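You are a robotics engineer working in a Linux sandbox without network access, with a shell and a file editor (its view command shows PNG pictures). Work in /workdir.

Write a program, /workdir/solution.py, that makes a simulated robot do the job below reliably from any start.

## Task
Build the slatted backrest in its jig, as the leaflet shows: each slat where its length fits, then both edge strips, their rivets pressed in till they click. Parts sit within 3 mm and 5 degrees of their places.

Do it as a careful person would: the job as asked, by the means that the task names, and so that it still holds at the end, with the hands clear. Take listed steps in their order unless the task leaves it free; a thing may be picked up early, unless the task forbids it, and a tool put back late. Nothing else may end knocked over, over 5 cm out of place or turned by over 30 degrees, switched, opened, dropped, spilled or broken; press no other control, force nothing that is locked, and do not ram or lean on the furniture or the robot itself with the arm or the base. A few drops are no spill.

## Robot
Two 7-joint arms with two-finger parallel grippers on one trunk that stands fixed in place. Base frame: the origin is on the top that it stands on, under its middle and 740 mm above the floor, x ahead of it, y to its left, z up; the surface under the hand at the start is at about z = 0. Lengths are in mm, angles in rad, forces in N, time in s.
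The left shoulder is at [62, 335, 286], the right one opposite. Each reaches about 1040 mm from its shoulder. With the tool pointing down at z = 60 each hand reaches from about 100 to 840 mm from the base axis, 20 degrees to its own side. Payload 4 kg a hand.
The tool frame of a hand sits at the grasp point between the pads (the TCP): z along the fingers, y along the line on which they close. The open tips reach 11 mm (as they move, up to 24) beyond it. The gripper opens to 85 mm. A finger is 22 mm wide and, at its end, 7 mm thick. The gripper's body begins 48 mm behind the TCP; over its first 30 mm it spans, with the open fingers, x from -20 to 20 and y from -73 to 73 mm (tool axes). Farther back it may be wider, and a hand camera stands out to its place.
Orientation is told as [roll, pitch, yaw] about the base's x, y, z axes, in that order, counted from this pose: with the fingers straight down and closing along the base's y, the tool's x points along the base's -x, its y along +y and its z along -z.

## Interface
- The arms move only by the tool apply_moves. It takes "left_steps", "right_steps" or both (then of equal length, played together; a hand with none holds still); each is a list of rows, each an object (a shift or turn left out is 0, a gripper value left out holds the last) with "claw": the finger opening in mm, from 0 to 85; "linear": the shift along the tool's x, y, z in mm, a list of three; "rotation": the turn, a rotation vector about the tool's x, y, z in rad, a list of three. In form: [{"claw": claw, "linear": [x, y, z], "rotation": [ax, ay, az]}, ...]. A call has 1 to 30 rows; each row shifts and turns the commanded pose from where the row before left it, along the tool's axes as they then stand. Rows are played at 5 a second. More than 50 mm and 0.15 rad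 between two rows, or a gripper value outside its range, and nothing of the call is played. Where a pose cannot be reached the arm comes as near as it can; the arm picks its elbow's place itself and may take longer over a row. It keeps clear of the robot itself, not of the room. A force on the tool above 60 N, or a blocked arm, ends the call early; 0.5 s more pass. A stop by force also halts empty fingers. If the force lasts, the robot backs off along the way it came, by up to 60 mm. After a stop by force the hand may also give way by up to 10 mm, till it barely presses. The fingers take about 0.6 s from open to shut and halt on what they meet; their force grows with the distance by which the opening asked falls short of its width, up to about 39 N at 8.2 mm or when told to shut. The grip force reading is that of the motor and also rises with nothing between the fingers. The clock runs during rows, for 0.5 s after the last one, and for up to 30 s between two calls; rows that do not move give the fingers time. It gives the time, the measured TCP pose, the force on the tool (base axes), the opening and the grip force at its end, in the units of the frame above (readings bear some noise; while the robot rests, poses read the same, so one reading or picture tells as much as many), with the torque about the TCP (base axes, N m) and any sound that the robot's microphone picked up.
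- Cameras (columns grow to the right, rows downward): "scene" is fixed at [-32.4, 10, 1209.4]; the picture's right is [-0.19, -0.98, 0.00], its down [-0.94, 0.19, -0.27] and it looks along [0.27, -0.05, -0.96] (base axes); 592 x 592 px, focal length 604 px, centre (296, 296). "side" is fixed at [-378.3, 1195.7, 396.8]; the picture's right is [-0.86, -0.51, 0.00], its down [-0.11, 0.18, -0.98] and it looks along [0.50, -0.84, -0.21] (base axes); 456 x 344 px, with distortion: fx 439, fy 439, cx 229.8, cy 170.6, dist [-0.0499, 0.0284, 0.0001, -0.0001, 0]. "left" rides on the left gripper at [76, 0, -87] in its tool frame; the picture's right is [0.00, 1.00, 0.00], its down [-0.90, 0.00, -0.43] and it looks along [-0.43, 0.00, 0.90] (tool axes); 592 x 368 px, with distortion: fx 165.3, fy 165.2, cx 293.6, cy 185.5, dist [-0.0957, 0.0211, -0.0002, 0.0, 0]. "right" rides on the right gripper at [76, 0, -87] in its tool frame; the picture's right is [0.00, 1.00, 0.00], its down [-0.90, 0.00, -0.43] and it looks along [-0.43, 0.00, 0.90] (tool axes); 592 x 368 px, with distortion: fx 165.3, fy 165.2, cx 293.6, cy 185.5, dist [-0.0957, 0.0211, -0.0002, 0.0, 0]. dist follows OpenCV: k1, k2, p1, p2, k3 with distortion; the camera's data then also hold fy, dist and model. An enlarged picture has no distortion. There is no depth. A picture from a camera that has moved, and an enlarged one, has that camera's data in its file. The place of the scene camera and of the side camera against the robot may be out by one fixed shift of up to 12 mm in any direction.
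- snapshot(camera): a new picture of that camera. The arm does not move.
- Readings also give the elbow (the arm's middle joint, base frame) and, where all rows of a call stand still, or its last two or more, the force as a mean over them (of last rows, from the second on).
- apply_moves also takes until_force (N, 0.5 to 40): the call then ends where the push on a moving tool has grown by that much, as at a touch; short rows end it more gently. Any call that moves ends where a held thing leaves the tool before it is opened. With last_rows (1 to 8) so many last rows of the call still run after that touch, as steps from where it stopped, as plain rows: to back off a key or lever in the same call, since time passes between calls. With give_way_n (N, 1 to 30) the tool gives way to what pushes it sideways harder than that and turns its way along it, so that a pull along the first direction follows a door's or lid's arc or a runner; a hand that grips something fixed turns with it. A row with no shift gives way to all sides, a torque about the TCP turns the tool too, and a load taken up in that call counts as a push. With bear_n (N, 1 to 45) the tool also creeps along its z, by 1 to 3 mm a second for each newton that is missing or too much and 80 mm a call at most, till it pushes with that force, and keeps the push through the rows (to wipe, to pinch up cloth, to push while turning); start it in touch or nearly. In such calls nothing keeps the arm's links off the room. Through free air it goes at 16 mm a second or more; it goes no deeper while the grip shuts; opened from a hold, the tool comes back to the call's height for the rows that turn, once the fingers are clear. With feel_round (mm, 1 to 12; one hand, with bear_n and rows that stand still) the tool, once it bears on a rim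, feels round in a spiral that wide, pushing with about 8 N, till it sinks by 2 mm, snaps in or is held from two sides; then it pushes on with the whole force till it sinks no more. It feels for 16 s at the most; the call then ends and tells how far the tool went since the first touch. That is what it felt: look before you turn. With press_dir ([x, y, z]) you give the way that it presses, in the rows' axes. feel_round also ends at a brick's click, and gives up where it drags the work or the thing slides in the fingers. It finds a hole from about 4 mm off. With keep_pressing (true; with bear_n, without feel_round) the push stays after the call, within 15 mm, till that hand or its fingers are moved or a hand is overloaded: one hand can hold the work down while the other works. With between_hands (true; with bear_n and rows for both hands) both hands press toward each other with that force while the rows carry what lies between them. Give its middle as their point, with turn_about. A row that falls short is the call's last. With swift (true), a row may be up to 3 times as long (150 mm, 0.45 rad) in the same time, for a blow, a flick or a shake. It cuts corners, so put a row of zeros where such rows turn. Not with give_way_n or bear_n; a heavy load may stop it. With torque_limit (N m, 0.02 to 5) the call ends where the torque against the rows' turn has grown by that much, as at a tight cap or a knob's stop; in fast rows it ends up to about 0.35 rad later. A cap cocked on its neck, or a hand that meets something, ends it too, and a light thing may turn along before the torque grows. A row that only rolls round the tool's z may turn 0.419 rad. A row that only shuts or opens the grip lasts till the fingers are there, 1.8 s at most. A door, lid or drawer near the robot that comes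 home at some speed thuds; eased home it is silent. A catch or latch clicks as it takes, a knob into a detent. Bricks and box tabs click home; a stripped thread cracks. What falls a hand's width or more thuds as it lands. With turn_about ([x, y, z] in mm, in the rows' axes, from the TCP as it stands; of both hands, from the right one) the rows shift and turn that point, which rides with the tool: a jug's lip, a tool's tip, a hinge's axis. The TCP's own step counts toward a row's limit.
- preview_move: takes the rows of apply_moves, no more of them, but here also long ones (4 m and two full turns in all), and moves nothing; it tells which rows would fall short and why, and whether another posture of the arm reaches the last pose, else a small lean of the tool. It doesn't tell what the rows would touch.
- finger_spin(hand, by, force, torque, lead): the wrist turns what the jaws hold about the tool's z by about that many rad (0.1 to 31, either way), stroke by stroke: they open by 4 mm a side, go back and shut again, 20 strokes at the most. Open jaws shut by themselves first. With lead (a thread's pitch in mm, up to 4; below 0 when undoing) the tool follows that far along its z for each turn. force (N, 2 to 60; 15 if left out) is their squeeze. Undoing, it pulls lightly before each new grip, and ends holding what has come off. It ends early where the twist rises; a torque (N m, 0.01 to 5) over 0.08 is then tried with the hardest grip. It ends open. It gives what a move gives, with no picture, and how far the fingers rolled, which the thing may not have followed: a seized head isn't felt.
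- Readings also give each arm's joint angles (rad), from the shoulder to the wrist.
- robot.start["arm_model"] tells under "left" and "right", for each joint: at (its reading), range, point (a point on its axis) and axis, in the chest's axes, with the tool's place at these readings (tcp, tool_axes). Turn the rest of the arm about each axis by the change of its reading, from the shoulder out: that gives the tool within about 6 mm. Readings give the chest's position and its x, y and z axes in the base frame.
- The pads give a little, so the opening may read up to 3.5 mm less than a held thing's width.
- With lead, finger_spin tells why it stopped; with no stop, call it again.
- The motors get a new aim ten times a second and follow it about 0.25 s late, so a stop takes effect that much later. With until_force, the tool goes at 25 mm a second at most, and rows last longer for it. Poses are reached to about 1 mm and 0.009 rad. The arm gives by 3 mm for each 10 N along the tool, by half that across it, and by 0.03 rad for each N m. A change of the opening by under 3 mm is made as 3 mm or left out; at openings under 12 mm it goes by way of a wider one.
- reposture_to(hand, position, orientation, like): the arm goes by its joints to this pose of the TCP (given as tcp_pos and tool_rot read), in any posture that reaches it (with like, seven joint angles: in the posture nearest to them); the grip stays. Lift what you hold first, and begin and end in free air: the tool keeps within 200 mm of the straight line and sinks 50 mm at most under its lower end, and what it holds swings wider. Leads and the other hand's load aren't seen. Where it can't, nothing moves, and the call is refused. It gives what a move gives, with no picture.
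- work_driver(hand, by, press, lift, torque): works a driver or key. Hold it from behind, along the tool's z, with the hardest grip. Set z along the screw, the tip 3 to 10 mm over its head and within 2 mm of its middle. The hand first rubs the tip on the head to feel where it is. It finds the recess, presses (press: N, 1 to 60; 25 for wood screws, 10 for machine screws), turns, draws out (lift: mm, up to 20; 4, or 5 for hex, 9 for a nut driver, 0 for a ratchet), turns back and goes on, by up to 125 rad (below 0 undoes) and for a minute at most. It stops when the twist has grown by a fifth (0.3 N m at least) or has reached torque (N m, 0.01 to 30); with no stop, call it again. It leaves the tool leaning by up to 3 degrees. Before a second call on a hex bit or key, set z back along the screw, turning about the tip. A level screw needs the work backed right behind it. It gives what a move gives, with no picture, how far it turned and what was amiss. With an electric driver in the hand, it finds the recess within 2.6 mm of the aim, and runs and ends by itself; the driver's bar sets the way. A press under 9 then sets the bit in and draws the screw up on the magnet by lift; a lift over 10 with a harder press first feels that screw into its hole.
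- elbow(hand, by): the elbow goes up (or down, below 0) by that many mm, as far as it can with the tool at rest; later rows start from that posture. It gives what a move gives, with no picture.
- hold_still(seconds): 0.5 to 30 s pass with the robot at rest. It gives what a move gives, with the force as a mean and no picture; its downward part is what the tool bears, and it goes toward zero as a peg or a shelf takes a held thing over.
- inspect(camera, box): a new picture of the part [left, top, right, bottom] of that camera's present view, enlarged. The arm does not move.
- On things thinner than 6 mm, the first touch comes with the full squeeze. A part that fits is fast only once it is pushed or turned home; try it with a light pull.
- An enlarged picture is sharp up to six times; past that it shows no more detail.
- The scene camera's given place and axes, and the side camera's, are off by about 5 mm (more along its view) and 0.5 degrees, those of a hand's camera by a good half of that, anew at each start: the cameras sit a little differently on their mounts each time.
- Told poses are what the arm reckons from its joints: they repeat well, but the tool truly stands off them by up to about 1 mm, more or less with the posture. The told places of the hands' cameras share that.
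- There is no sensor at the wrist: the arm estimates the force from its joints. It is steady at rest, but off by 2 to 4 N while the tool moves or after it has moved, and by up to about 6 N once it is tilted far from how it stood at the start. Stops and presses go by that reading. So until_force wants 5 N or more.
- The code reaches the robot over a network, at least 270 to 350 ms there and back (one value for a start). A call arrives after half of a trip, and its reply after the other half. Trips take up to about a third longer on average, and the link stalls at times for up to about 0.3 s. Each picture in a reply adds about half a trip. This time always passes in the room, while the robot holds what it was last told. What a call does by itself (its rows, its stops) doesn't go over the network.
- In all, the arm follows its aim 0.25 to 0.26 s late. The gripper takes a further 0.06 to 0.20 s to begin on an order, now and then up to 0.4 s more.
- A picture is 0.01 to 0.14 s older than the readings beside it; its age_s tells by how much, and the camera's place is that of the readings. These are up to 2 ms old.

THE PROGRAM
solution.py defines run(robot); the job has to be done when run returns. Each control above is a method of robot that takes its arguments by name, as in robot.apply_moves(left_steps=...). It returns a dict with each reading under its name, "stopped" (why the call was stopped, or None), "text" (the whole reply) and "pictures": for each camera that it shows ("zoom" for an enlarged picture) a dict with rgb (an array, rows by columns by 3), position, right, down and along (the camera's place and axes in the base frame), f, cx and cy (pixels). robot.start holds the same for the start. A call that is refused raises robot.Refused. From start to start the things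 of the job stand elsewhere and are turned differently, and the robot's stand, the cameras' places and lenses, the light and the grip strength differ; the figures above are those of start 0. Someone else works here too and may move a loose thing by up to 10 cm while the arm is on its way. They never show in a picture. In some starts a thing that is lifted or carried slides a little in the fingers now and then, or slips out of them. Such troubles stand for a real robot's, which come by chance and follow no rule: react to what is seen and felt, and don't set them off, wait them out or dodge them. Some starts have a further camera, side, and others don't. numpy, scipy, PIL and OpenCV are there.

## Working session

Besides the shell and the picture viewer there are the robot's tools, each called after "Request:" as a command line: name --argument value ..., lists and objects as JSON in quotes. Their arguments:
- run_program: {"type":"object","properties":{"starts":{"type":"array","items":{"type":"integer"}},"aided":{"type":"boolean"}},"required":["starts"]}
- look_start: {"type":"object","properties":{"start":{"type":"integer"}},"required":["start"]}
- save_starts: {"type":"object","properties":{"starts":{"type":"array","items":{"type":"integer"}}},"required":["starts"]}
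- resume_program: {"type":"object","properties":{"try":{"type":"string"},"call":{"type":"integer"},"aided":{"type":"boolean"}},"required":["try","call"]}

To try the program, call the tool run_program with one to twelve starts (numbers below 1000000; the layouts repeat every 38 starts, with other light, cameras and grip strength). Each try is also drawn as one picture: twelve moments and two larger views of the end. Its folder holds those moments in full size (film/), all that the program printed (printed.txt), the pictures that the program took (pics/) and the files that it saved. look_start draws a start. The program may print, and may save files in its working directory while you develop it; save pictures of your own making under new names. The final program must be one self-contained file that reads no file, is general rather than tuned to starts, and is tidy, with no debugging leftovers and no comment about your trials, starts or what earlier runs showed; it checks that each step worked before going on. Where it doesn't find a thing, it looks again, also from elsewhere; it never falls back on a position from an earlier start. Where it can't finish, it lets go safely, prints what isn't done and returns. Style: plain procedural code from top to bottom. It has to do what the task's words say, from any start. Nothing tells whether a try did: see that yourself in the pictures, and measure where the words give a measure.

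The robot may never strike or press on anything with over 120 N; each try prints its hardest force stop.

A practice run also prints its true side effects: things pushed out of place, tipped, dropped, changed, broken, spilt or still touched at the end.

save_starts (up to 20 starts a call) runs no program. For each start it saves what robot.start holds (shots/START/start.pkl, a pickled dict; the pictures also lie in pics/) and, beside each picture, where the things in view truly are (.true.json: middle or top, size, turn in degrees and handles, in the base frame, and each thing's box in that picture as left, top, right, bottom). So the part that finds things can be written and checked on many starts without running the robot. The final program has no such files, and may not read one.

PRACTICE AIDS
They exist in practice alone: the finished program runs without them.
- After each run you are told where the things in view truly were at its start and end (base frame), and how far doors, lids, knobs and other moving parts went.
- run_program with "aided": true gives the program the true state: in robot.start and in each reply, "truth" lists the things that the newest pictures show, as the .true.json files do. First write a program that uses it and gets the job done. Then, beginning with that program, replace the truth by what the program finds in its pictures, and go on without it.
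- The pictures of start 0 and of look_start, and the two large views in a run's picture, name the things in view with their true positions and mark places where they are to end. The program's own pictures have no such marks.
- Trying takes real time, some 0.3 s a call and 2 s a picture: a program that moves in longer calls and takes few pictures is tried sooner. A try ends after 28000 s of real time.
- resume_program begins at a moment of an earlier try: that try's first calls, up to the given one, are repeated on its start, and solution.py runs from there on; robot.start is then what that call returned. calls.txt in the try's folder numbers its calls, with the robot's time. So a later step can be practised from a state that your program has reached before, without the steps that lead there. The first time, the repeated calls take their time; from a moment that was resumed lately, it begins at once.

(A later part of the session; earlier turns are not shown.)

Request:
run_program --starts '[264,265,266,267,268,269,270,271,272,273,274,275]'

```text
start 264: the program ran to its end; ended at 1697 s after 898 calls; force stops 0; side effects: none; picture: runs/069_start264/film.png
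truly, at the start (base frame, mm): back slat middle [332.0, 206.0, 14.0], turned -1.0 degrees; back slat middle [351.0, 258.0, 14.0], turned 1.0 degrees; back slat middle [356.0, 310.0, 14.0], turned 0.0 degrees; back slat middle [302.0, 348.0, 14.0], turned 0.0 degrees; back slat middle [374.0, -283.0, 14.0], turned -1.0 degrees; back slat middle [384.0, -327.0, 14.0], turned 0.0 degrees; back slat middle [430.0, -412.0, 14.0], turned 162.0 degrees; edge strip middle [252.0, 444.0, 4.0], turned -84.0 degrees; edge strip middle [271.0, -522.0, 4.0], turned 102.0 degrees; push rivet middle [404.0, -214.0, 8.0], turned -134.0 degrees; push rivet middle [346.0, -211.0, 8.0], turned 27.0 degrees; push rivet middle [203.0, -366.0, 8.0], turned 170.0 degrees; push rivet middle [163.0, -197.0, 8.0], turned -149.0 degrees; leaflet middle [632.0, -17.0, 133.0], turned -93.0 degrees; backrest frame middle [361.0, -15.0, 19.0], turned -90.0 degrees
truly, at the end (base frame, mm): back slat middle [362.0, -15.0, 30.0], turned -90.0 degrees; back slat middle [278.0, -15.0, 30.0], turned -90.0 degrees; back slat middle [418.0, -15.0, 30.0], turned 90.0 degrees; back slat middle [334.0, -15.0, 30.0], turned -90.0 degrees; back slat middle [446.0, -15.0, 30.0], turned -90.0 degrees; back slat middle [306.0, -15.0, 30.0], turned 90.0 degrees; back slat middle [390.0, -15.0, 30.0], turned 90.0 degrees; edge strip middle [362.0, 110.0, 28.0], turned -100.0 degrees; edge strip middle [362.0, -140.0, 28.0], turned 100.0 degrees; push rivet middle [473.0, -122.0, 28.0], turned 119.0 degrees; push rivet middle [473.0, 91.0, 28.0], turned 63.0 degrees; push rivet middle [251.0, 129.0, 28.0], turned -145.0 degrees; push rivet middle [251.0, -159.0, 28.0], turned 151.0 degrees; arm pad middle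 [326.0, 520.0, 14.0], turned -90.0 degrees; cross screwdriver middle [500.0, 627.0, 101.0], turned -90.0 degrees; pad plate middle [356.0, 605.0, 6.0], turned -90.0 degrees
The backrest is built.

start 265: the program ran to its end; ended at 1307 s after 735 calls; force stops 0; side effects: none; picture: runs/069_start265/film.png
truly, at the start (base frame, mm): back slat middle [385.0, 203.0, 14.0], turned 0.0 degrees; back slat middle [297.0, 248.0, 14.0], turned 0.0 degrees; back slat middle [275.0, 465.0, 14.0], turned 1.0 degrees; back slat middle [313.0, 354.0, 14.0], turned 175.0 degrees; back slat middle [356.0, -290.0, 14.0], turned 0.0 degrees; back slat middle [356.0, -340.0, 14.0], turned 0.0 degrees; back slat middle [365.0, -390.0, 14.0], turned -1.0 degrees; edge strip middle [341.0, 410.0, 4.0], turned -90.0 degrees; edge strip middle [216.0, -499.0, 4.0], turned -123.0 degrees; push rivet middle [134.0, -242.0, 8.0], turned -102.0 degrees; push rivet middle [531.0, -490.0, 8.0], turned -70.0 degrees; push rivet middle [233.0, -258.0, 8.0], turned -128.0 degrees; push rivet middle [574.0, -262.0, 8.0], turned -101.0 degrees; leaflet middle [646.0, 4.0, 133.0], turned -91.0 degrees; backrest frame middle [361.0, -15.0, 19.0], turned -90.0 degrees
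truly, at the end (base frame, mm): back slat middle [362.0, -14.0, 30.0], turned -90.0 degrees; back slat middle [278.0, -14.0, 30.0], turned -90.0 degrees; back slat middle [418.0, -15.0, 30.0], turned 90.0 degrees; back slat middle [334.0, -15.0, 30.0], turned 90.0 degrees; back slat middle [446.0, -15.0, 30.0], turned 90.0 degrees; back slat middle [306.0, -14.0, 30.0], turned 90.0 degrees; back slat middle [390.0, -14.0, 30.0], turned -90.0 degrees; edge strip middle [362.0, 111.0, 28.0], turned -100.0 degrees; edge strip middle [361.0, -140.0, 28.0], turned -80.0 degrees; push rivet middle [251.0, -158.0, 28.0], turned -169.0 degrees; push rivet middle [251.0, 129.0, 28.0], turned -138.0 degrees; push rivet middle [473.0, 91.0, 28.0], turned -106.0 degrees; push rivet middle [473.0, -121.0, 28.0], turned 84.0 degrees; arm pad middle [326.0, 520.0, 14.0], turned -90.0 degrees; cross screwdriver middle [500.0, 627.0, 101.0], turned -90.0 degrees; pad plate middle [356.0, 605.0, 6.0], turned -90.0 degrees
truly, parts that move: way bar (green end pushed in: it drives in; red: o slides from -5 (shut) to 5 (open) mm: 5 at the start, 5 to 5 on the way, 5 at the end
The backrest is built.

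start 266: the program ran to its end; ended at 1255 s after 685 calls; force stops 0; side effects: none; picture: runs/069_start266/film.png
truly, at the start (base frame, mm): back slat middle [370.0, 209.0, 14.0], turned 0.0 degrees; back slat middle [363.0, 254.0, 14.0], turned -3.0 degrees; back slat middle [362.0, 321.0, 14.0], turned 2.0 degrees; back slat middle [356.0, 360.0, 14.0], turned 0.0 degrees; back slat middle [356.0, -290.0, 14.0], turned 0.0 degrees; back slat middle [339.0, -340.0, 14.0], turned -3.0 degrees; back slat middle [331.0, -401.0, 14.0], turned 0.0 degrees; edge strip middle [419.0, 425.0, 4.0], turned -78.0 degrees; edge strip middle [423.0, -502.0, 4.0], turned 121.0 degrees; push rivet middle [161.0, -254.0, 8.0], turned 143.0 degrees; push rivet middle [261.0, -265.0, 6.0], turned 45.0 degrees; push rivet middle [313.0, -213.0, 6.0], turned -47.0 degrees; push rivet middle [217.0, -235.0, 6.0], turned 130.0 degrees; backrest frame middle [361.0, -15.0, 19.0], turned -90.0 degrees; leaflet middle [668.0, 67.0, 133.0], turned -90.0 degrees
truly, at the end (base frame, mm): back slat middle [362.0, -16.0, 30.0], turned 90.0 degrees; back slat middle [277.0, -15.0, 30.0], turned -90.0 degrees; back slat middle [418.0, -16.0, 30.0], turned 90.0 degrees; back slat middle [334.0, -15.0, 30.0], turned -90.0 degrees; back slat middle [446.0, -16.0, 30.0], turned 90.0 degrees; back slat middle [306.0, -16.0, 30.0], turned -90.0 degrees; back slat middle [390.0, -16.0, 30.0], turned -90.0 degrees; edge strip middle [362.0, 109.0, 28.0], turned -100.0 degrees; edge strip middle [361.0, -141.0, 28.0], turned 100.0 degrees; push rivet middle [251.0, 128.0, 28.0], turned -175.0 degrees; push rivet middle [473.0, 90.0, 28.0], turned -67.0 degrees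; push rivet middle [472.0, -122.0, 28.0], turned 162.0 degrees; push rivet middle [250.0, -159.0, 28.0], turned 91.0 degrees; arm pad middle [326.0, 520.0, 14.0], turned -90.0 degrees; cross screwdriver middle [500.0, 627.0, 101.0], turned -90.0 degrees; pad plate middle [356.0, 605.0, 6.0], turned -90.0 degrees
The backrest is built.

start 267: the program ran to its end; ended at 1214 s after 716 calls; force stops 0; side effects: none; picture: runs/069_start267/film.png
truly, at the start (base frame, mm): back slat middle [344.0, 120.0, 14.0], turned -6.0 degrees; back slat middle [399.0, 171.0, 14.0], turned 0.0 degrees; back slat middle [341.0, 214.0, 14.0], turned 0.0 degrees; back slat middle [353.0, 264.0, 14.0], turned -2.0 degrees; back slat middle [361.0, -663.0, 14.0], turned 9.0 degrees; back slat middle [239.0, -406.0, 14.0], turned -10.0 degrees; back slat middle [318.0, -490.0, 14.0], turned -7.0 degrees; edge strip middle [377.0, 340.0, 4.0], turned 101.0 degrees; edge strip middle [376.0, -561.0, 4.0], turned -90.0 degrees; push rivet middle [412.0, -364.0, 8.0], turned -93.0 degrees; push rivet middle [149.0, -136.0, 8.0], turned -129.0 degrees; push rivet middle [146.0, -230.0, 8.0], turned 151.0 degrees; push rivet middle [185.0, -313.0, 8.0], turned -148.0 degrees; leaflet middle [655.0, -111.0, 133.0], turned -90.0 degrees; backrest frame middle [361.0, -115.0, 19.0], turned -90.0 degrees
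truly, at the end (base frame, mm): back slat middle [361.0, -116.0, 30.0], turned -90.0 degrees; back slat middle [277.0, -115.0, 30.0], turned -90.0 degrees; back slat middle [417.0, -115.0, 30.0], turned -90.0 degrees; back slat middle [333.0, -116.0, 30.0], turned -90.0 degrees; back slat middle [445.0, -116.0, 30.0], turned 90.0 degrees; back slat middle [305.0, -116.0, 30.0], turned 90.0 degrees; back slat middle [389.0, -115.0, 30.0], turned -90.0 degrees; edge strip middle [361.0, 9.0, 28.0], turned 80.0 degrees; edge strip middle [360.0, -241.0, 28.0], turned -80.0 degrees; push rivet middle [472.0, -222.0, 28.0], turned 82.0 degrees; push rivet middle [472.0, -10.0, 28.0], turned 82.0 degrees; push rivet middle [250.0, 28.0, 28.0], turned -145.0 degrees; push rivet middle [249.0, -259.0, 28.0], turned 66.0 degrees; arm pad middle [326.0, 420.0, 14.0], turned -90.0 degrees; cross screwdriver middle [500.0, 527.0, 101.0], turned -90.0 degrees; electric cross screwdriver middle [500.0, 612.0, 159.0], turned -90.0 degrees
The backrest is built.

start 268: the program ran to its end; ended at 1446 s after 810 calls; force stops 0; side effects: none; picture: runs/069_start268/film.png
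truly, at the start (base frame, mm): back slat middle [384.0, 206.0, 14.0], turned 0.0 degrees; back slat middle [328.0, 256.0, 14.0], turned 1.0 degrees; back slat middle [280.0, 300.0, 14.0], turned -1.0 degrees; back slat middle [354.0, 364.0, 14.0], turned 4.0 degrees; back slat middle [388.0, -292.0, 14.0], turned -180.0 degrees; back slat middle [356.0, -340.0, 14.0], turned 0.0 degrees; back slat middle [404.0, -401.0, 14.0], turned 171.0 degrees; edge strip middle [354.0, 435.0, 4.0], turned -81.0 degrees; edge strip middle [439.0, -534.0, 4.0], turned 107.0 degrees; push rivet middle [169.0, -21.0, 8.0], turned -151.0 degrees; push rivet middle [127.0, -82.0, 8.0], turned -115.0 degrees; push rivet middle [156.0, -204.0, 8.0], turned -114.0 degrees; push rivet middle [313.0, -214.0, 6.0], turned -91.0 degrees; backrest frame middle [361.0, -15.0, 19.0], turned -90.0 degrees; leaflet middle [648.0, -20.0, 133.0], turned -96.0 degrees
truly, at the end (base frame, mm): back slat middle [362.0, -16.0, 30.0], turned 90.0 degrees; back slat middle [278.0, -16.0, 30.0], turned 90.0 degrees; back slat middle [418.0, -16.0, 30.0], turned -90.0 degrees; back slat middle [334.0, -16.0, 30.0], turned 90.0 degrees; back slat middle [446.0, -16.0, 30.0], turned -90.0 degrees; back slat middle [306.0, -15.0, 30.0], turned 90.0 degrees; back slat middle [390.0, -16.0, 30.0], turned 90.0 degrees; edge strip middle [362.0, 110.0, 28.0], turned -100.0 degrees; edge strip middle [362.0, -141.0, 28.0], turned 100.0 degrees; push rivet middle [251.0, -160.0, 28.0], turned 125.0 degrees; push rivet middle [473.0, 90.0, 28.0], turned -102.0 degrees; push rivet middle [251.0, 128.0, 28.0], turned 169.0 degrees; push rivet middle [473.0, -122.0, 28.0], turned 98.0 degrees; arm pad middle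 [326.0, 520.0, 14.0], turned -90.0 degrees; cross screwdriver middle [500.0, 627.0, 101.0], turned -90.0 degrees; pad plate middle [356.0, 605.0, 6.0], turned -90.0 degrees
The backrest is built.

start 269: the program ran to its end; ended at 1275 s after 705 calls; force stops 0; side effects: none; picture: runs/069_start269/film.png
truly, at the start (base frame, mm): back slat middle [356.0, 210.0, 14.0], turned 0.0 degrees; back slat middle [323.0, 247.0, 14.0], turned 0.0 degrees; back slat middle [310.0, 299.0, 14.0], turned 7.0 degrees; back slat middle [409.0, 360.0, 14.0], turned -3.0 degrees; back slat middle [369.0, -288.0, 14.0], turned 3.0 degrees; back slat middle [300.0, -340.0, 14.0], turned -175.0 degrees; back slat middle [357.0, -402.0, 14.0], turned 2.0 degrees; edge strip middle [398.0, 439.0, 4.0], turned -97.0 degrees; edge strip middle [490.0, -471.0, 4.0], turned 85.0 degrees; push rivet middle [234.0, -537.0, 8.0], turned 143.0 degrees; push rivet middle [124.0, -170.0, 8.0], turned -136.0 degrees; push rivet middle [154.0, -224.0, 8.0], turned -163.0 degrees; push rivet middle [461.0, -214.0, 8.0], turned -53.0 degrees; leaflet middle [662.0, 16.0, 133.0], turned -91.0 degrees; backrest frame middle [361.0, -15.0, 19.0], turned -90.0 degrees
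truly, at the end (base frame, mm): back slat middle [362.0, -15.0, 30.0], turned -90.0 degrees; back slat middle [278.0, -15.0, 30.0], turned 90.0 degrees; back slat middle [418.0, -15.0, 30.0], turned 90.0 degrees; back slat middle [334.0, -15.0, 30.0], turned -90.0 degrees; back slat middle [446.0, -15.0, 30.0], turned 90.0 degrees; back slat middle [306.0, -15.0, 30.0], turned -90.0 degrees; back slat middle [390.0, -15.0, 30.0], turned 90.0 degrees; edge strip middle [362.0, 110.0, 28.0], turned -100.0 degrees; edge strip middle [361.0, -140.0, 28.0], turned 99.0 degrees; push rivet middle [251.0, 129.0, 28.0], turned -145.0 degrees; push rivet middle [473.0, 91.0, 28.0], turned -65.0 degrees; push rivet middle [250.0, -159.0, 28.0], turned 114.0 degrees; push rivet middle [472.0, -121.0, 28.0], turned 119.0 degrees; arm pad middle [326.0, 520.0, 14.0], turned -90.0 degrees; cross screwdriver middle [500.0, 627.0, 101.0], turned -90.0 degrees; pad plate middle [356.0, 605.0, 6.0], turned -90.0 degrees
The backrest is built.

start 270: the program ran to its end; ended at 1222 s after 718 calls; force stops 0; side effects: none; picture: runs/069_start270/film.png
truly, at the start (base frame, mm): back slat middle [376.0, 205.0, 14.0], turned 0.0 degrees; back slat middle [406.0, 253.0, 14.0], turned -1.0 degrees; back slat middle [345.0, 301.0, 14.0], turned -4.0 degrees; back slat middle [388.0, 363.0, 14.0], turned -5.0 degrees; back slat middle [337.0, -293.0, 14.0], turned 1.0 degrees; back slat middle [286.0, -337.0, 14.0], turned -177.0 degrees; back slat middle [376.0, -419.0, 14.0], turned -3.0 degrees; edge strip middle [187.0, 435.0, 4.0], turned 102.0 degrees; edge strip middle [392.0, -474.0, 4.0], turned -91.0 degrees; push rivet middle [140.0, -11.0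, 8.0], turned -165.0 degrees; push rivet middle [275.0, -215.0, 6.0], turned -84.0 degrees; push rivet middle [162.0, -110.0, 8.0], turned -150.0 degrees; push rivet middle [482.0, -260.0, 8.0], turned -117.0 degrees; backrest frame middle [361.0, -15.0, 19.0], turned -90.0 degrees; leaflet middle [635.0, -5.0, 133.0], turned -92.0 degrees
truly, at the end (base frame, mm): back slat middle [362.0, -15.0, 30.0], turned 90.0 degrees; back slat middle [278.0, -16.0, 30.0], turned -90.0 degrees; back slat middle [418.0, -15.0, 30.0], turned -90.0 degrees; back slat middle [334.0, -15.0, 30.0], turned -90.0 degrees; back slat middle [446.0, -15.0, 30.0], turned 90.0 degrees; back slat middle [306.0, -15.0, 30.0], turned -90.0 degrees; back slat middle [390.0, -15.0, 30.0], turned -90.0 degrees; edge strip middle [361.0, 110.0, 28.0], turned 80.0 degrees; edge strip middle [361.0, -141.0, 28.0], turned -80.0 degrees; push rivet middle [472.0, 91.0, 28.0], turned -100.0 degrees; push rivet middle [251.0, -159.0, 28.0], turned 166.0 degrees; push rivet middle [250.0, 128.0, 28.0], turned -171.0 degrees; push rivet middle [473.0, -121.0, 28.0], turned 81.0 degrees; arm pad middle [326.0, 520.0, 14.0], turned -90.0 degrees; cross screwdriver middle [500.0, 627.0, 101.0], turned -90.0 degrees; pad plate middle [356.0, 605.0, 6.0], turned -90.0 degrees
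The backrest is built.

start 271: the program ran to its end; ended at 1141 s after 606 calls; force stops 0; side effects: none; picture: runs/069_start271/film.png
truly, at the start (base frame, mm): back slat middle [318.0, 213.0, 14.0], turned 5.0 degrees; back slat middle [342.0, 266.0, 14.0], turned 2.0 degrees; back slat middle [356.0, 310.0, 14.0], turned 0.0 degrees; back slat middle [387.0, 356.0, 14.0], turned 3.0 degrees; back slat middle [273.0, -289.0, 14.0], turned -8.0 degrees; back slat middle [358.0, -341.0, 14.0], turned 0.0 degrees; back slat middle [281.0, -391.0, 14.0], turned -1.0 degrees; edge strip middle [421.0, 452.0, 4.0], turned -92.0 degrees; edge strip middle [341.0, -440.0, 4.0], turned -90.0 degrees; push rivet middle [240.0, -522.0, 8.0], turned -122.0 degrees; push rivet middle [502.0, -289.0, 8.0], turned -122.0 degrees; push rivet middle [481.0, -491.0, 8.0], turned 28.0 degrees; push rivet middle [493.0, -243.0, 8.0], turned -67.0 degrees; leaflet middle [629.0, -54.0, 133.0], turned -90.0 degrees; backrest frame middle [361.0, -15.0, 19.0], turned -90.0 degrees
truly, at the end (base frame, mm): back slat middle [362.0, -15.0, 30.0], turned 90.0 degrees; back slat middle [278.0, -15.0, 30.0], turned -90.0 degrees; back slat middle [418.0, -16.0, 30.0], turned 90.0 degrees; back slat middle [334.0, -16.0, 30.0], turned 90.0 degrees; back slat middle [446.0, -16.0, 30.0], turned -90.0 degrees; back slat middle [306.0, -15.0, 30.0], turned 90.0 degrees; back slat middle [390.0, -16.0, 30.0], turned -90.0 degrees; edge strip middle [362.0, 109.0, 28.0], turned -100.0 degrees; edge strip middle [362.0, -141.0, 28.0], turned -80.0 degrees; push rivet middle [251.0, 128.0, 28.0], turned -130.0 degrees; push rivet middle [473.0, -122.0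, 28.0], turned 77.0 degrees; push rivet middle [473.0, 90.0, 28.0], turned 113.0 degrees; push rivet middle [251.0, -159.0, 28.0], turned 104.0 degrees; arm pad middle [326.0, 520.0, 14.0], turned -90.0 degrees; cross screwdriver middle [500.0, 627.0, 101.0], turned -90.0 degrees; pad plate middle [356.0, 605.0, 6.0], turned -90.0 degrees
The backrest is built.

start 272: the program ran to its end; ended at 1262 s after 702 calls; force stops 0; side effects: none; picture: runs/069_start272/film.png
truly, at the start (base frame, mm): back slat middle [309.0, 205.0, 14.0], turned -1.0 degrees; back slat middle [404.0, 268.0, 14.0], turned -1.0 degrees; back slat middle [323.0, 335.0, 14.0], turned -2.0 degrees; back slat middle [277.0, 384.0, 14.0], turned 0.0 degrees; back slat middle [430.0, -280.0, 14.0], turned 176.0 degrees; back slat middle [394.0, -347.0, 14.0], turned 0.0 degrees; back slat middle [276.0, -400.0, 14.0], turned -2.0 degrees; edge strip middle [221.0, 451.0, 4.0], turned -91.0 degrees; edge strip middle [345.0, -452.0, 4.0], turned -91.0 degrees; push rivet middle [82.0, -136.0, 8.0], turned -125.0 degrees; push rivet middle [192.0, -106.0, 8.0], turned 160.0 degrees; push rivet middle [186.0, -346.0, 8.0], turned -11.0 degrees; push rivet middle [249.0, -563.0, 8.0], turned -135.0 degrees; leaflet middle [626.0, 20.0, 133.0], turned -89.0 degrees; backrest frame middle [361.0, -15.0, 19.0], turned -90.0 degrees
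truly, at the end (base frame, mm): back slat middle [362.0, -15.0, 30.0], turned -90.0 degrees; back slat middle [278.0, -16.0, 30.0], turned -90.0 degrees; back slat middle [418.0, -15.0, 30.0], turned -90.0 degrees; back slat middle [334.0, -16.0, 30.0], turned -90.0 degrees; back slat middle [446.0, -16.0, 30.0], turned 90.0 degrees; back slat middle [306.0, -15.0, 30.0], turned 90.0 degrees; back slat middle [390.0, -15.0, 30.0], turned -90.0 degrees; edge strip middle [362.0, 110.0, 28.0], turned -100.0 degrees; edge strip middle [362.0, -140.0, 28.0], turned -80.0 degrees; push rivet middle [473.0, 91.0, 28.0], turned -98.0 degrees; push rivet middle [473.0, -122.0, 28.0], turned 97.0 degrees; push rivet middle [251.0, -159.0, 28.0], turned 129.0 degrees; push rivet middle [251.0, 129.0, 28.0], turned -143.0 degrees; arm pad middle [326.0, 520.0, 14.0], turned -90.0 degrees; cross screwdriver middle [500.0, 627.0, 101.0], turned -90.0 degrees; pad plate middle [356.0, 605.0, 6.0], turned -90.0 degrees
truly, parts that move: electric cross screwdriver shaft turns from 0 (shut) to 360 (open) degrees: 0 at the start, 0 to 0 on the way, 0 at the end; way bar (green end pushed in: it drives in; red: o slides from -5 (shut) to 5 (open) mm: 5 at the start, 5 to 5 on the way, 5 at the end
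The backrest is built.

start 273: the program ran to its end; ended at 1311 s after 733 calls; force stops 0; side effects: none; picture: runs/069_start273/film.png
truly, at the start (base frame, mm): back slat middle [208.0, 200.0, 14.0], turned -169.0 degrees; back slat middle [394.0, 264.0, 14.0], turned 0.0 degrees; back slat middle [380.0, 315.0, 14.0], turned 1.0 degrees; back slat middle [384.0, 367.0, 14.0], turned 4.0 degrees; back slat middle [393.0, -286.0, 14.0], turned -2.0 degrees; back slat middle [368.0, -334.0, 14.0], turned 3.0 degrees; back slat middle [396.0, -393.0, 14.0], turned 6.0 degrees; edge strip middle [345.0, 442.0, 4.0], turned 85.0 degrees; edge strip middle [282.0, -549.0, 4.0], turned 105.0 degrees; push rivet middle [132.0, -152.0, 8.0], turned 137.0 degrees; push rivet middle [87.0, -154.0, 8.0], turned 114.0 degrees; push rivet middle [160.0, -79.0, 8.0], turned -131.0 degrees; push rivet middle [143.0, -221.0, 8.0], turned -14.0 degrees; leaflet middle [645.0, -42.0, 133.0], turned -95.0 degrees; backrest frame middle [361.0, -15.0, 19.0], turned -90.0 degrees
truly, at the end (base frame, mm): back slat middle [361.0, -14.0, 30.0], turned -90.0 degrees; back slat middle [277.0, -15.0, 30.0], turned -90.0 degrees; back slat middle [418.0, -14.0, 30.0], turned 90.0 degrees; back slat middle [333.0, -15.0, 30.0], turned 90.0 degrees; back slat middle [445.0, -15.0, 30.0], turned -90.0 degrees; back slat middle [306.0, -14.0, 30.0], turned 90.0 degrees; back slat middle [389.0, -15.0, 30.0], turned 90.0 degrees; edge strip middle [362.0, 110.0, 28.0], turned 80.0 degrees; edge strip middle [362.0, -140.0, 28.0], turned 100.0 degrees; push rivet middle [473.0, 91.0, 28.0], turned -88.0 degrees; push rivet middle [251.0, 129.0, 28.0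], turned 169.0 degrees; push rivet middle [472.0, -121.0, 28.0], turned 83.0 degrees; push rivet middle [250.0, -158.0, 28.0], turned 155.0 degrees; arm pad middle [326.0, 520.0, 14.0], turned -90.0 degrees; cross screwdriver middle [500.0, 627.0, 101.0], turned -90.0 degrees; pad plate middle [356.0, 605.0, 6.0], turned -90.0 degrees
The backrest is built.

start 274: the program ran to its end; ended at 1200 s after 701 calls; force stops 0; side effects: none; picture: runs/069_start274/film.png
truly, at the start (base frame, mm): back slat middle [387.0, 202.0, 14.0], turned 4.0 degrees; back slat middle [294.0, 260.0, 14.0], turned -5.0 degrees; back slat middle [296.0, 311.0, 14.0], turned 1.0 degrees; back slat middle [303.0, 355.0, 14.0], turned 1.0 degrees; back slat middle [320.0, -287.0, 14.0], turned 2.0 degrees; back slat middle [426.0, -338.0, 14.0], turned 1.0 degrees; back slat middle [373.0, -388.0, 14.0], turned 4.0 degrees; edge strip middle [366.0, 412.0, 4.0], turned -94.0 degrees; edge strip middle [349.0, -437.0, 4.0], turned -91.0 degrees; push rivet middle [436.0, -492.0, 8.0], turned 31.0 degrees; push rivet middle [156.0, -125.0, 8.0], turned -163.0 degrees; push rivet middle [253.0, -216.0, 8.0], turned -97.0 degrees; push rivet middle [356.0, -559.0, 8.0], turned -26.0 degrees; leaflet middle [665.0, -79.0, 133.0], turned -90.0 degrees; backrest frame middle [361.0, -15.0, 19.0], turned -90.0 degrees
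truly, at the end (base frame, mm): back slat middle [361.0, -16.0, 30.0], turned 90.0 degrees; back slat middle [278.0, -15.0, 30.0], turned -90.0 degrees; back slat middle [418.0, -15.0, 30.0], turned 90.0 degrees; back slat middle [334.0, -16.0, 30.0], turned 90.0 degrees; back slat middle [446.0, -16.0, 30.0], turned 90.0 degrees; back slat middle [306.0, -15.0, 30.0], turned 90.0 degrees; back slat middle [390.0, -16.0, 30.0], turned 90.0 degrees; edge strip middle [362.0, 110.0, 28.0], turned -100.0 degrees; edge strip middle [361.0, -141.0, 28.0], turned -80.0 degrees; push rivet middle [473.0, 90.0, 28.0], turned 35.0 degrees; push rivet middle [250.0, -159.0, 28.0], turned 109.0 degrees; push rivet middle [472.0, -122.0, 28.0], turned 156.0 degrees; push rivet middle [251.0, 128.0, 28.0], turned -129.0 degrees; arm pad middle [326.0, 520.0, 14.0], turned -90.0 degrees; cross screwdriver middle [500.0, 627.0, 101.0], turned -90.0 degrees; pad plate middle [356.0, 605.0, 6.0], turned -90.0 degrees
The backrest is built.

start 275: the program ran to its end; ended at 1550 s after 853 calls; force stops 0; side effects: none; picture: runs/069_start275/film.png
truly, at the start (base frame, mm): back slat middle [173.0, 197.0, 14.0], turned 1.0 degrees; back slat middle [372.0, 262.0, 14.0], turned 5.0 degrees; back slat middle [409.0, 327.0, 14.0], turned 3.0 degrees; back slat middle [363.0, 372.0, 14.0], turned 0.0 degrees; back slat middle [356.0, -290.0, 14.0], turned 0.0 degrees; back slat middle [402.0, -337.0, 14.0], turned 0.0 degrees; back slat middle [398.0, -386.0, 14.0], turned -3.0 degrees; edge strip middle [395.0, 421.0, 4.0], turned -89.0 degrees; edge strip middle [338.0, -475.0, 4.0], turned -90.0 degrees; push rivet middle [318.0, -527.0, 8.0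], turned -107.0 degrees; push rivet middle [351.0, -268.0, 8.0], turned -107.0 degrees; push rivet middle [282.0, -204.0, 10.0], turned -92.0 degrees; push rivet middle [516.0, -248.0, 8.0], turned -100.0 degrees; backrest frame middle [361.0, -15.0, 19.0], turned -90.0 degrees; leaflet middle [664.0, -81.0, 133.0], turned -91.0 degrees
truly, at the end (base frame, mm): back slat middle [362.0, -15.0, 30.0], turned 90.0 degrees; back slat middle [277.0, -16.0, 30.0], turned 90.0 degrees; back slat middle [418.0, -15.0, 30.0], turned 90.0 degrees; back slat middle [334.0, -16.0, 30.0], turned -90.0 degrees; back slat middle [446.0, -16.0, 30.0], turned -90.0 degrees; back slat middle [306.0, -16.0, 30.0], turned 90.0 degrees; back slat middle [390.0, -15.0, 30.0], turned -90.0 degrees; edge strip middle [362.0, 110.0, 28.0], turned -100.0 degrees; edge strip middle [362.0, -140.0, 28.0], turned -80.0 degrees; push rivet middle [251.0, 129.0, 28.0], turned 87.0 degrees; push rivet middle [251.0, -159.0, 28.0], turned 133.0 degrees; push rivet middle [473.0, 91.0, 28.0], turned -63.0 degrees; push rivet middle [473.0, -122.0, 28.0], turned 68.0 degrees; arm pad middle [326.0, 520.0, 14.0], turned -90.0 degrees; cross screwdriver middle [500.0, 627.0, 101.0], turned -90.0 degrees; pad plate middle [356.0, 605.0, 6.0], turned -90.0 degrees
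The backrest is built.
```

```bash
cd /workdir; md5sum solution.py /tmp/solution_clean_069.py runs/069_start275/solution.py; cat runs/069_start*/printed.txt | sort | uniq -c; sed -n 1,18p solution.py
```

```text
7daa4ad87faa983834d2c19a88f18f85  solution.py
7daa4ad87faa983834d2c19a88f18f85  /tmp/solution_clean_069.py
7daa4ad87faa983834d2c19a88f18f85  runs/069_start275/solution.py
     12 The backrest is built.
"""Build the slatted backrest: seven slats, two edge strips and four push rivets.

The hand cameras find and measure everything by fitting the outlines of the known parts to the
pictures. Lengths are in mm and angles in rad; a pose is a 4 x 4 matrix in the base frame.
"""
import contextlib
import functools
import heapq
import itertools
from types import SimpleNamespace

import cv2
import numpy as np
from numpy.linalg import inv, norm
from scipy import ndimage
from scipy.spatial.transform import Rotation

HANDS = ("right", "left")
```

View /workdir/runs/069_start264/film.png

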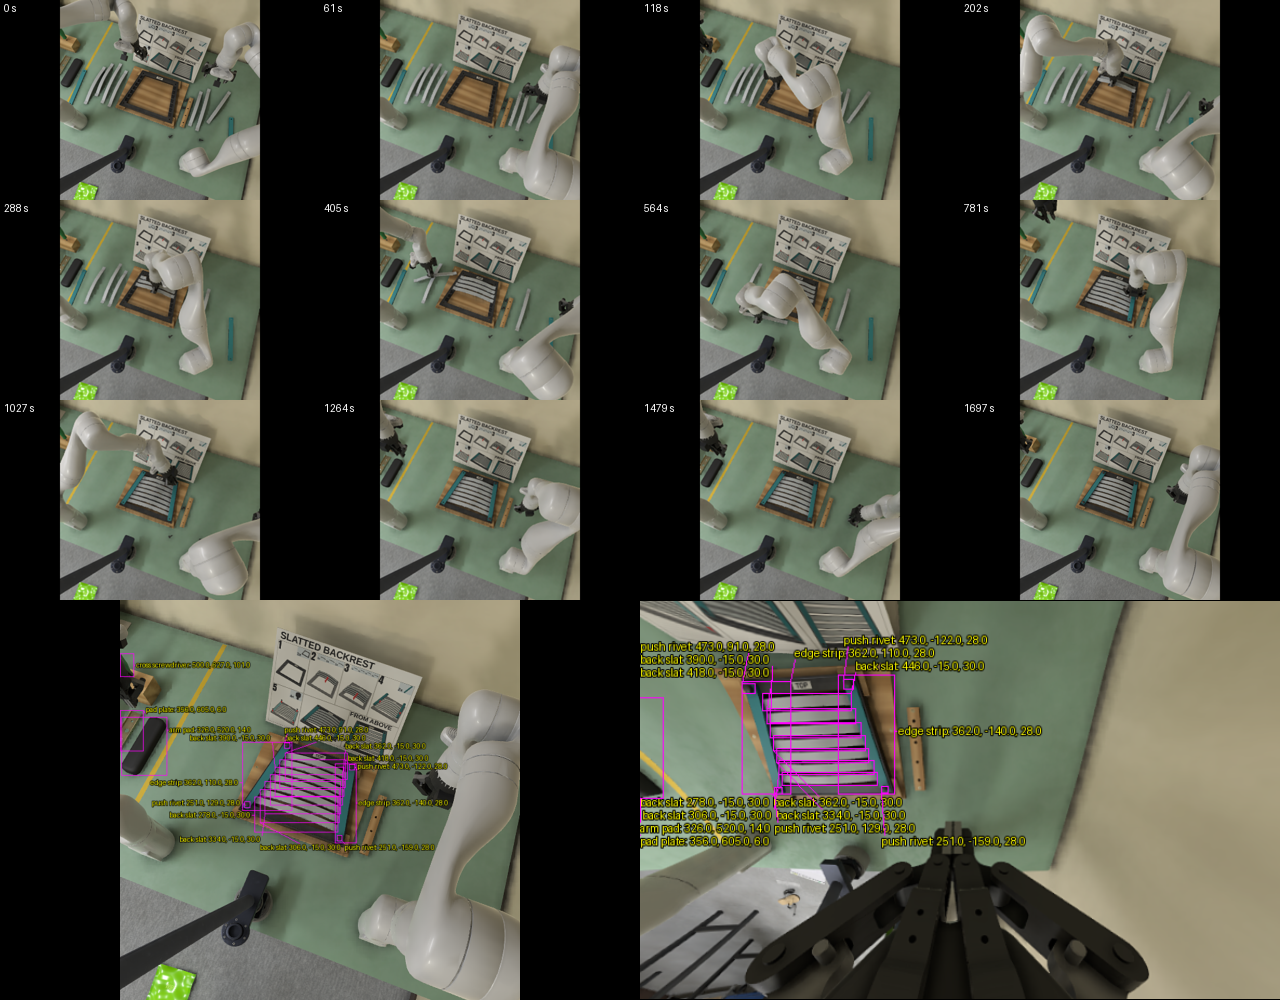

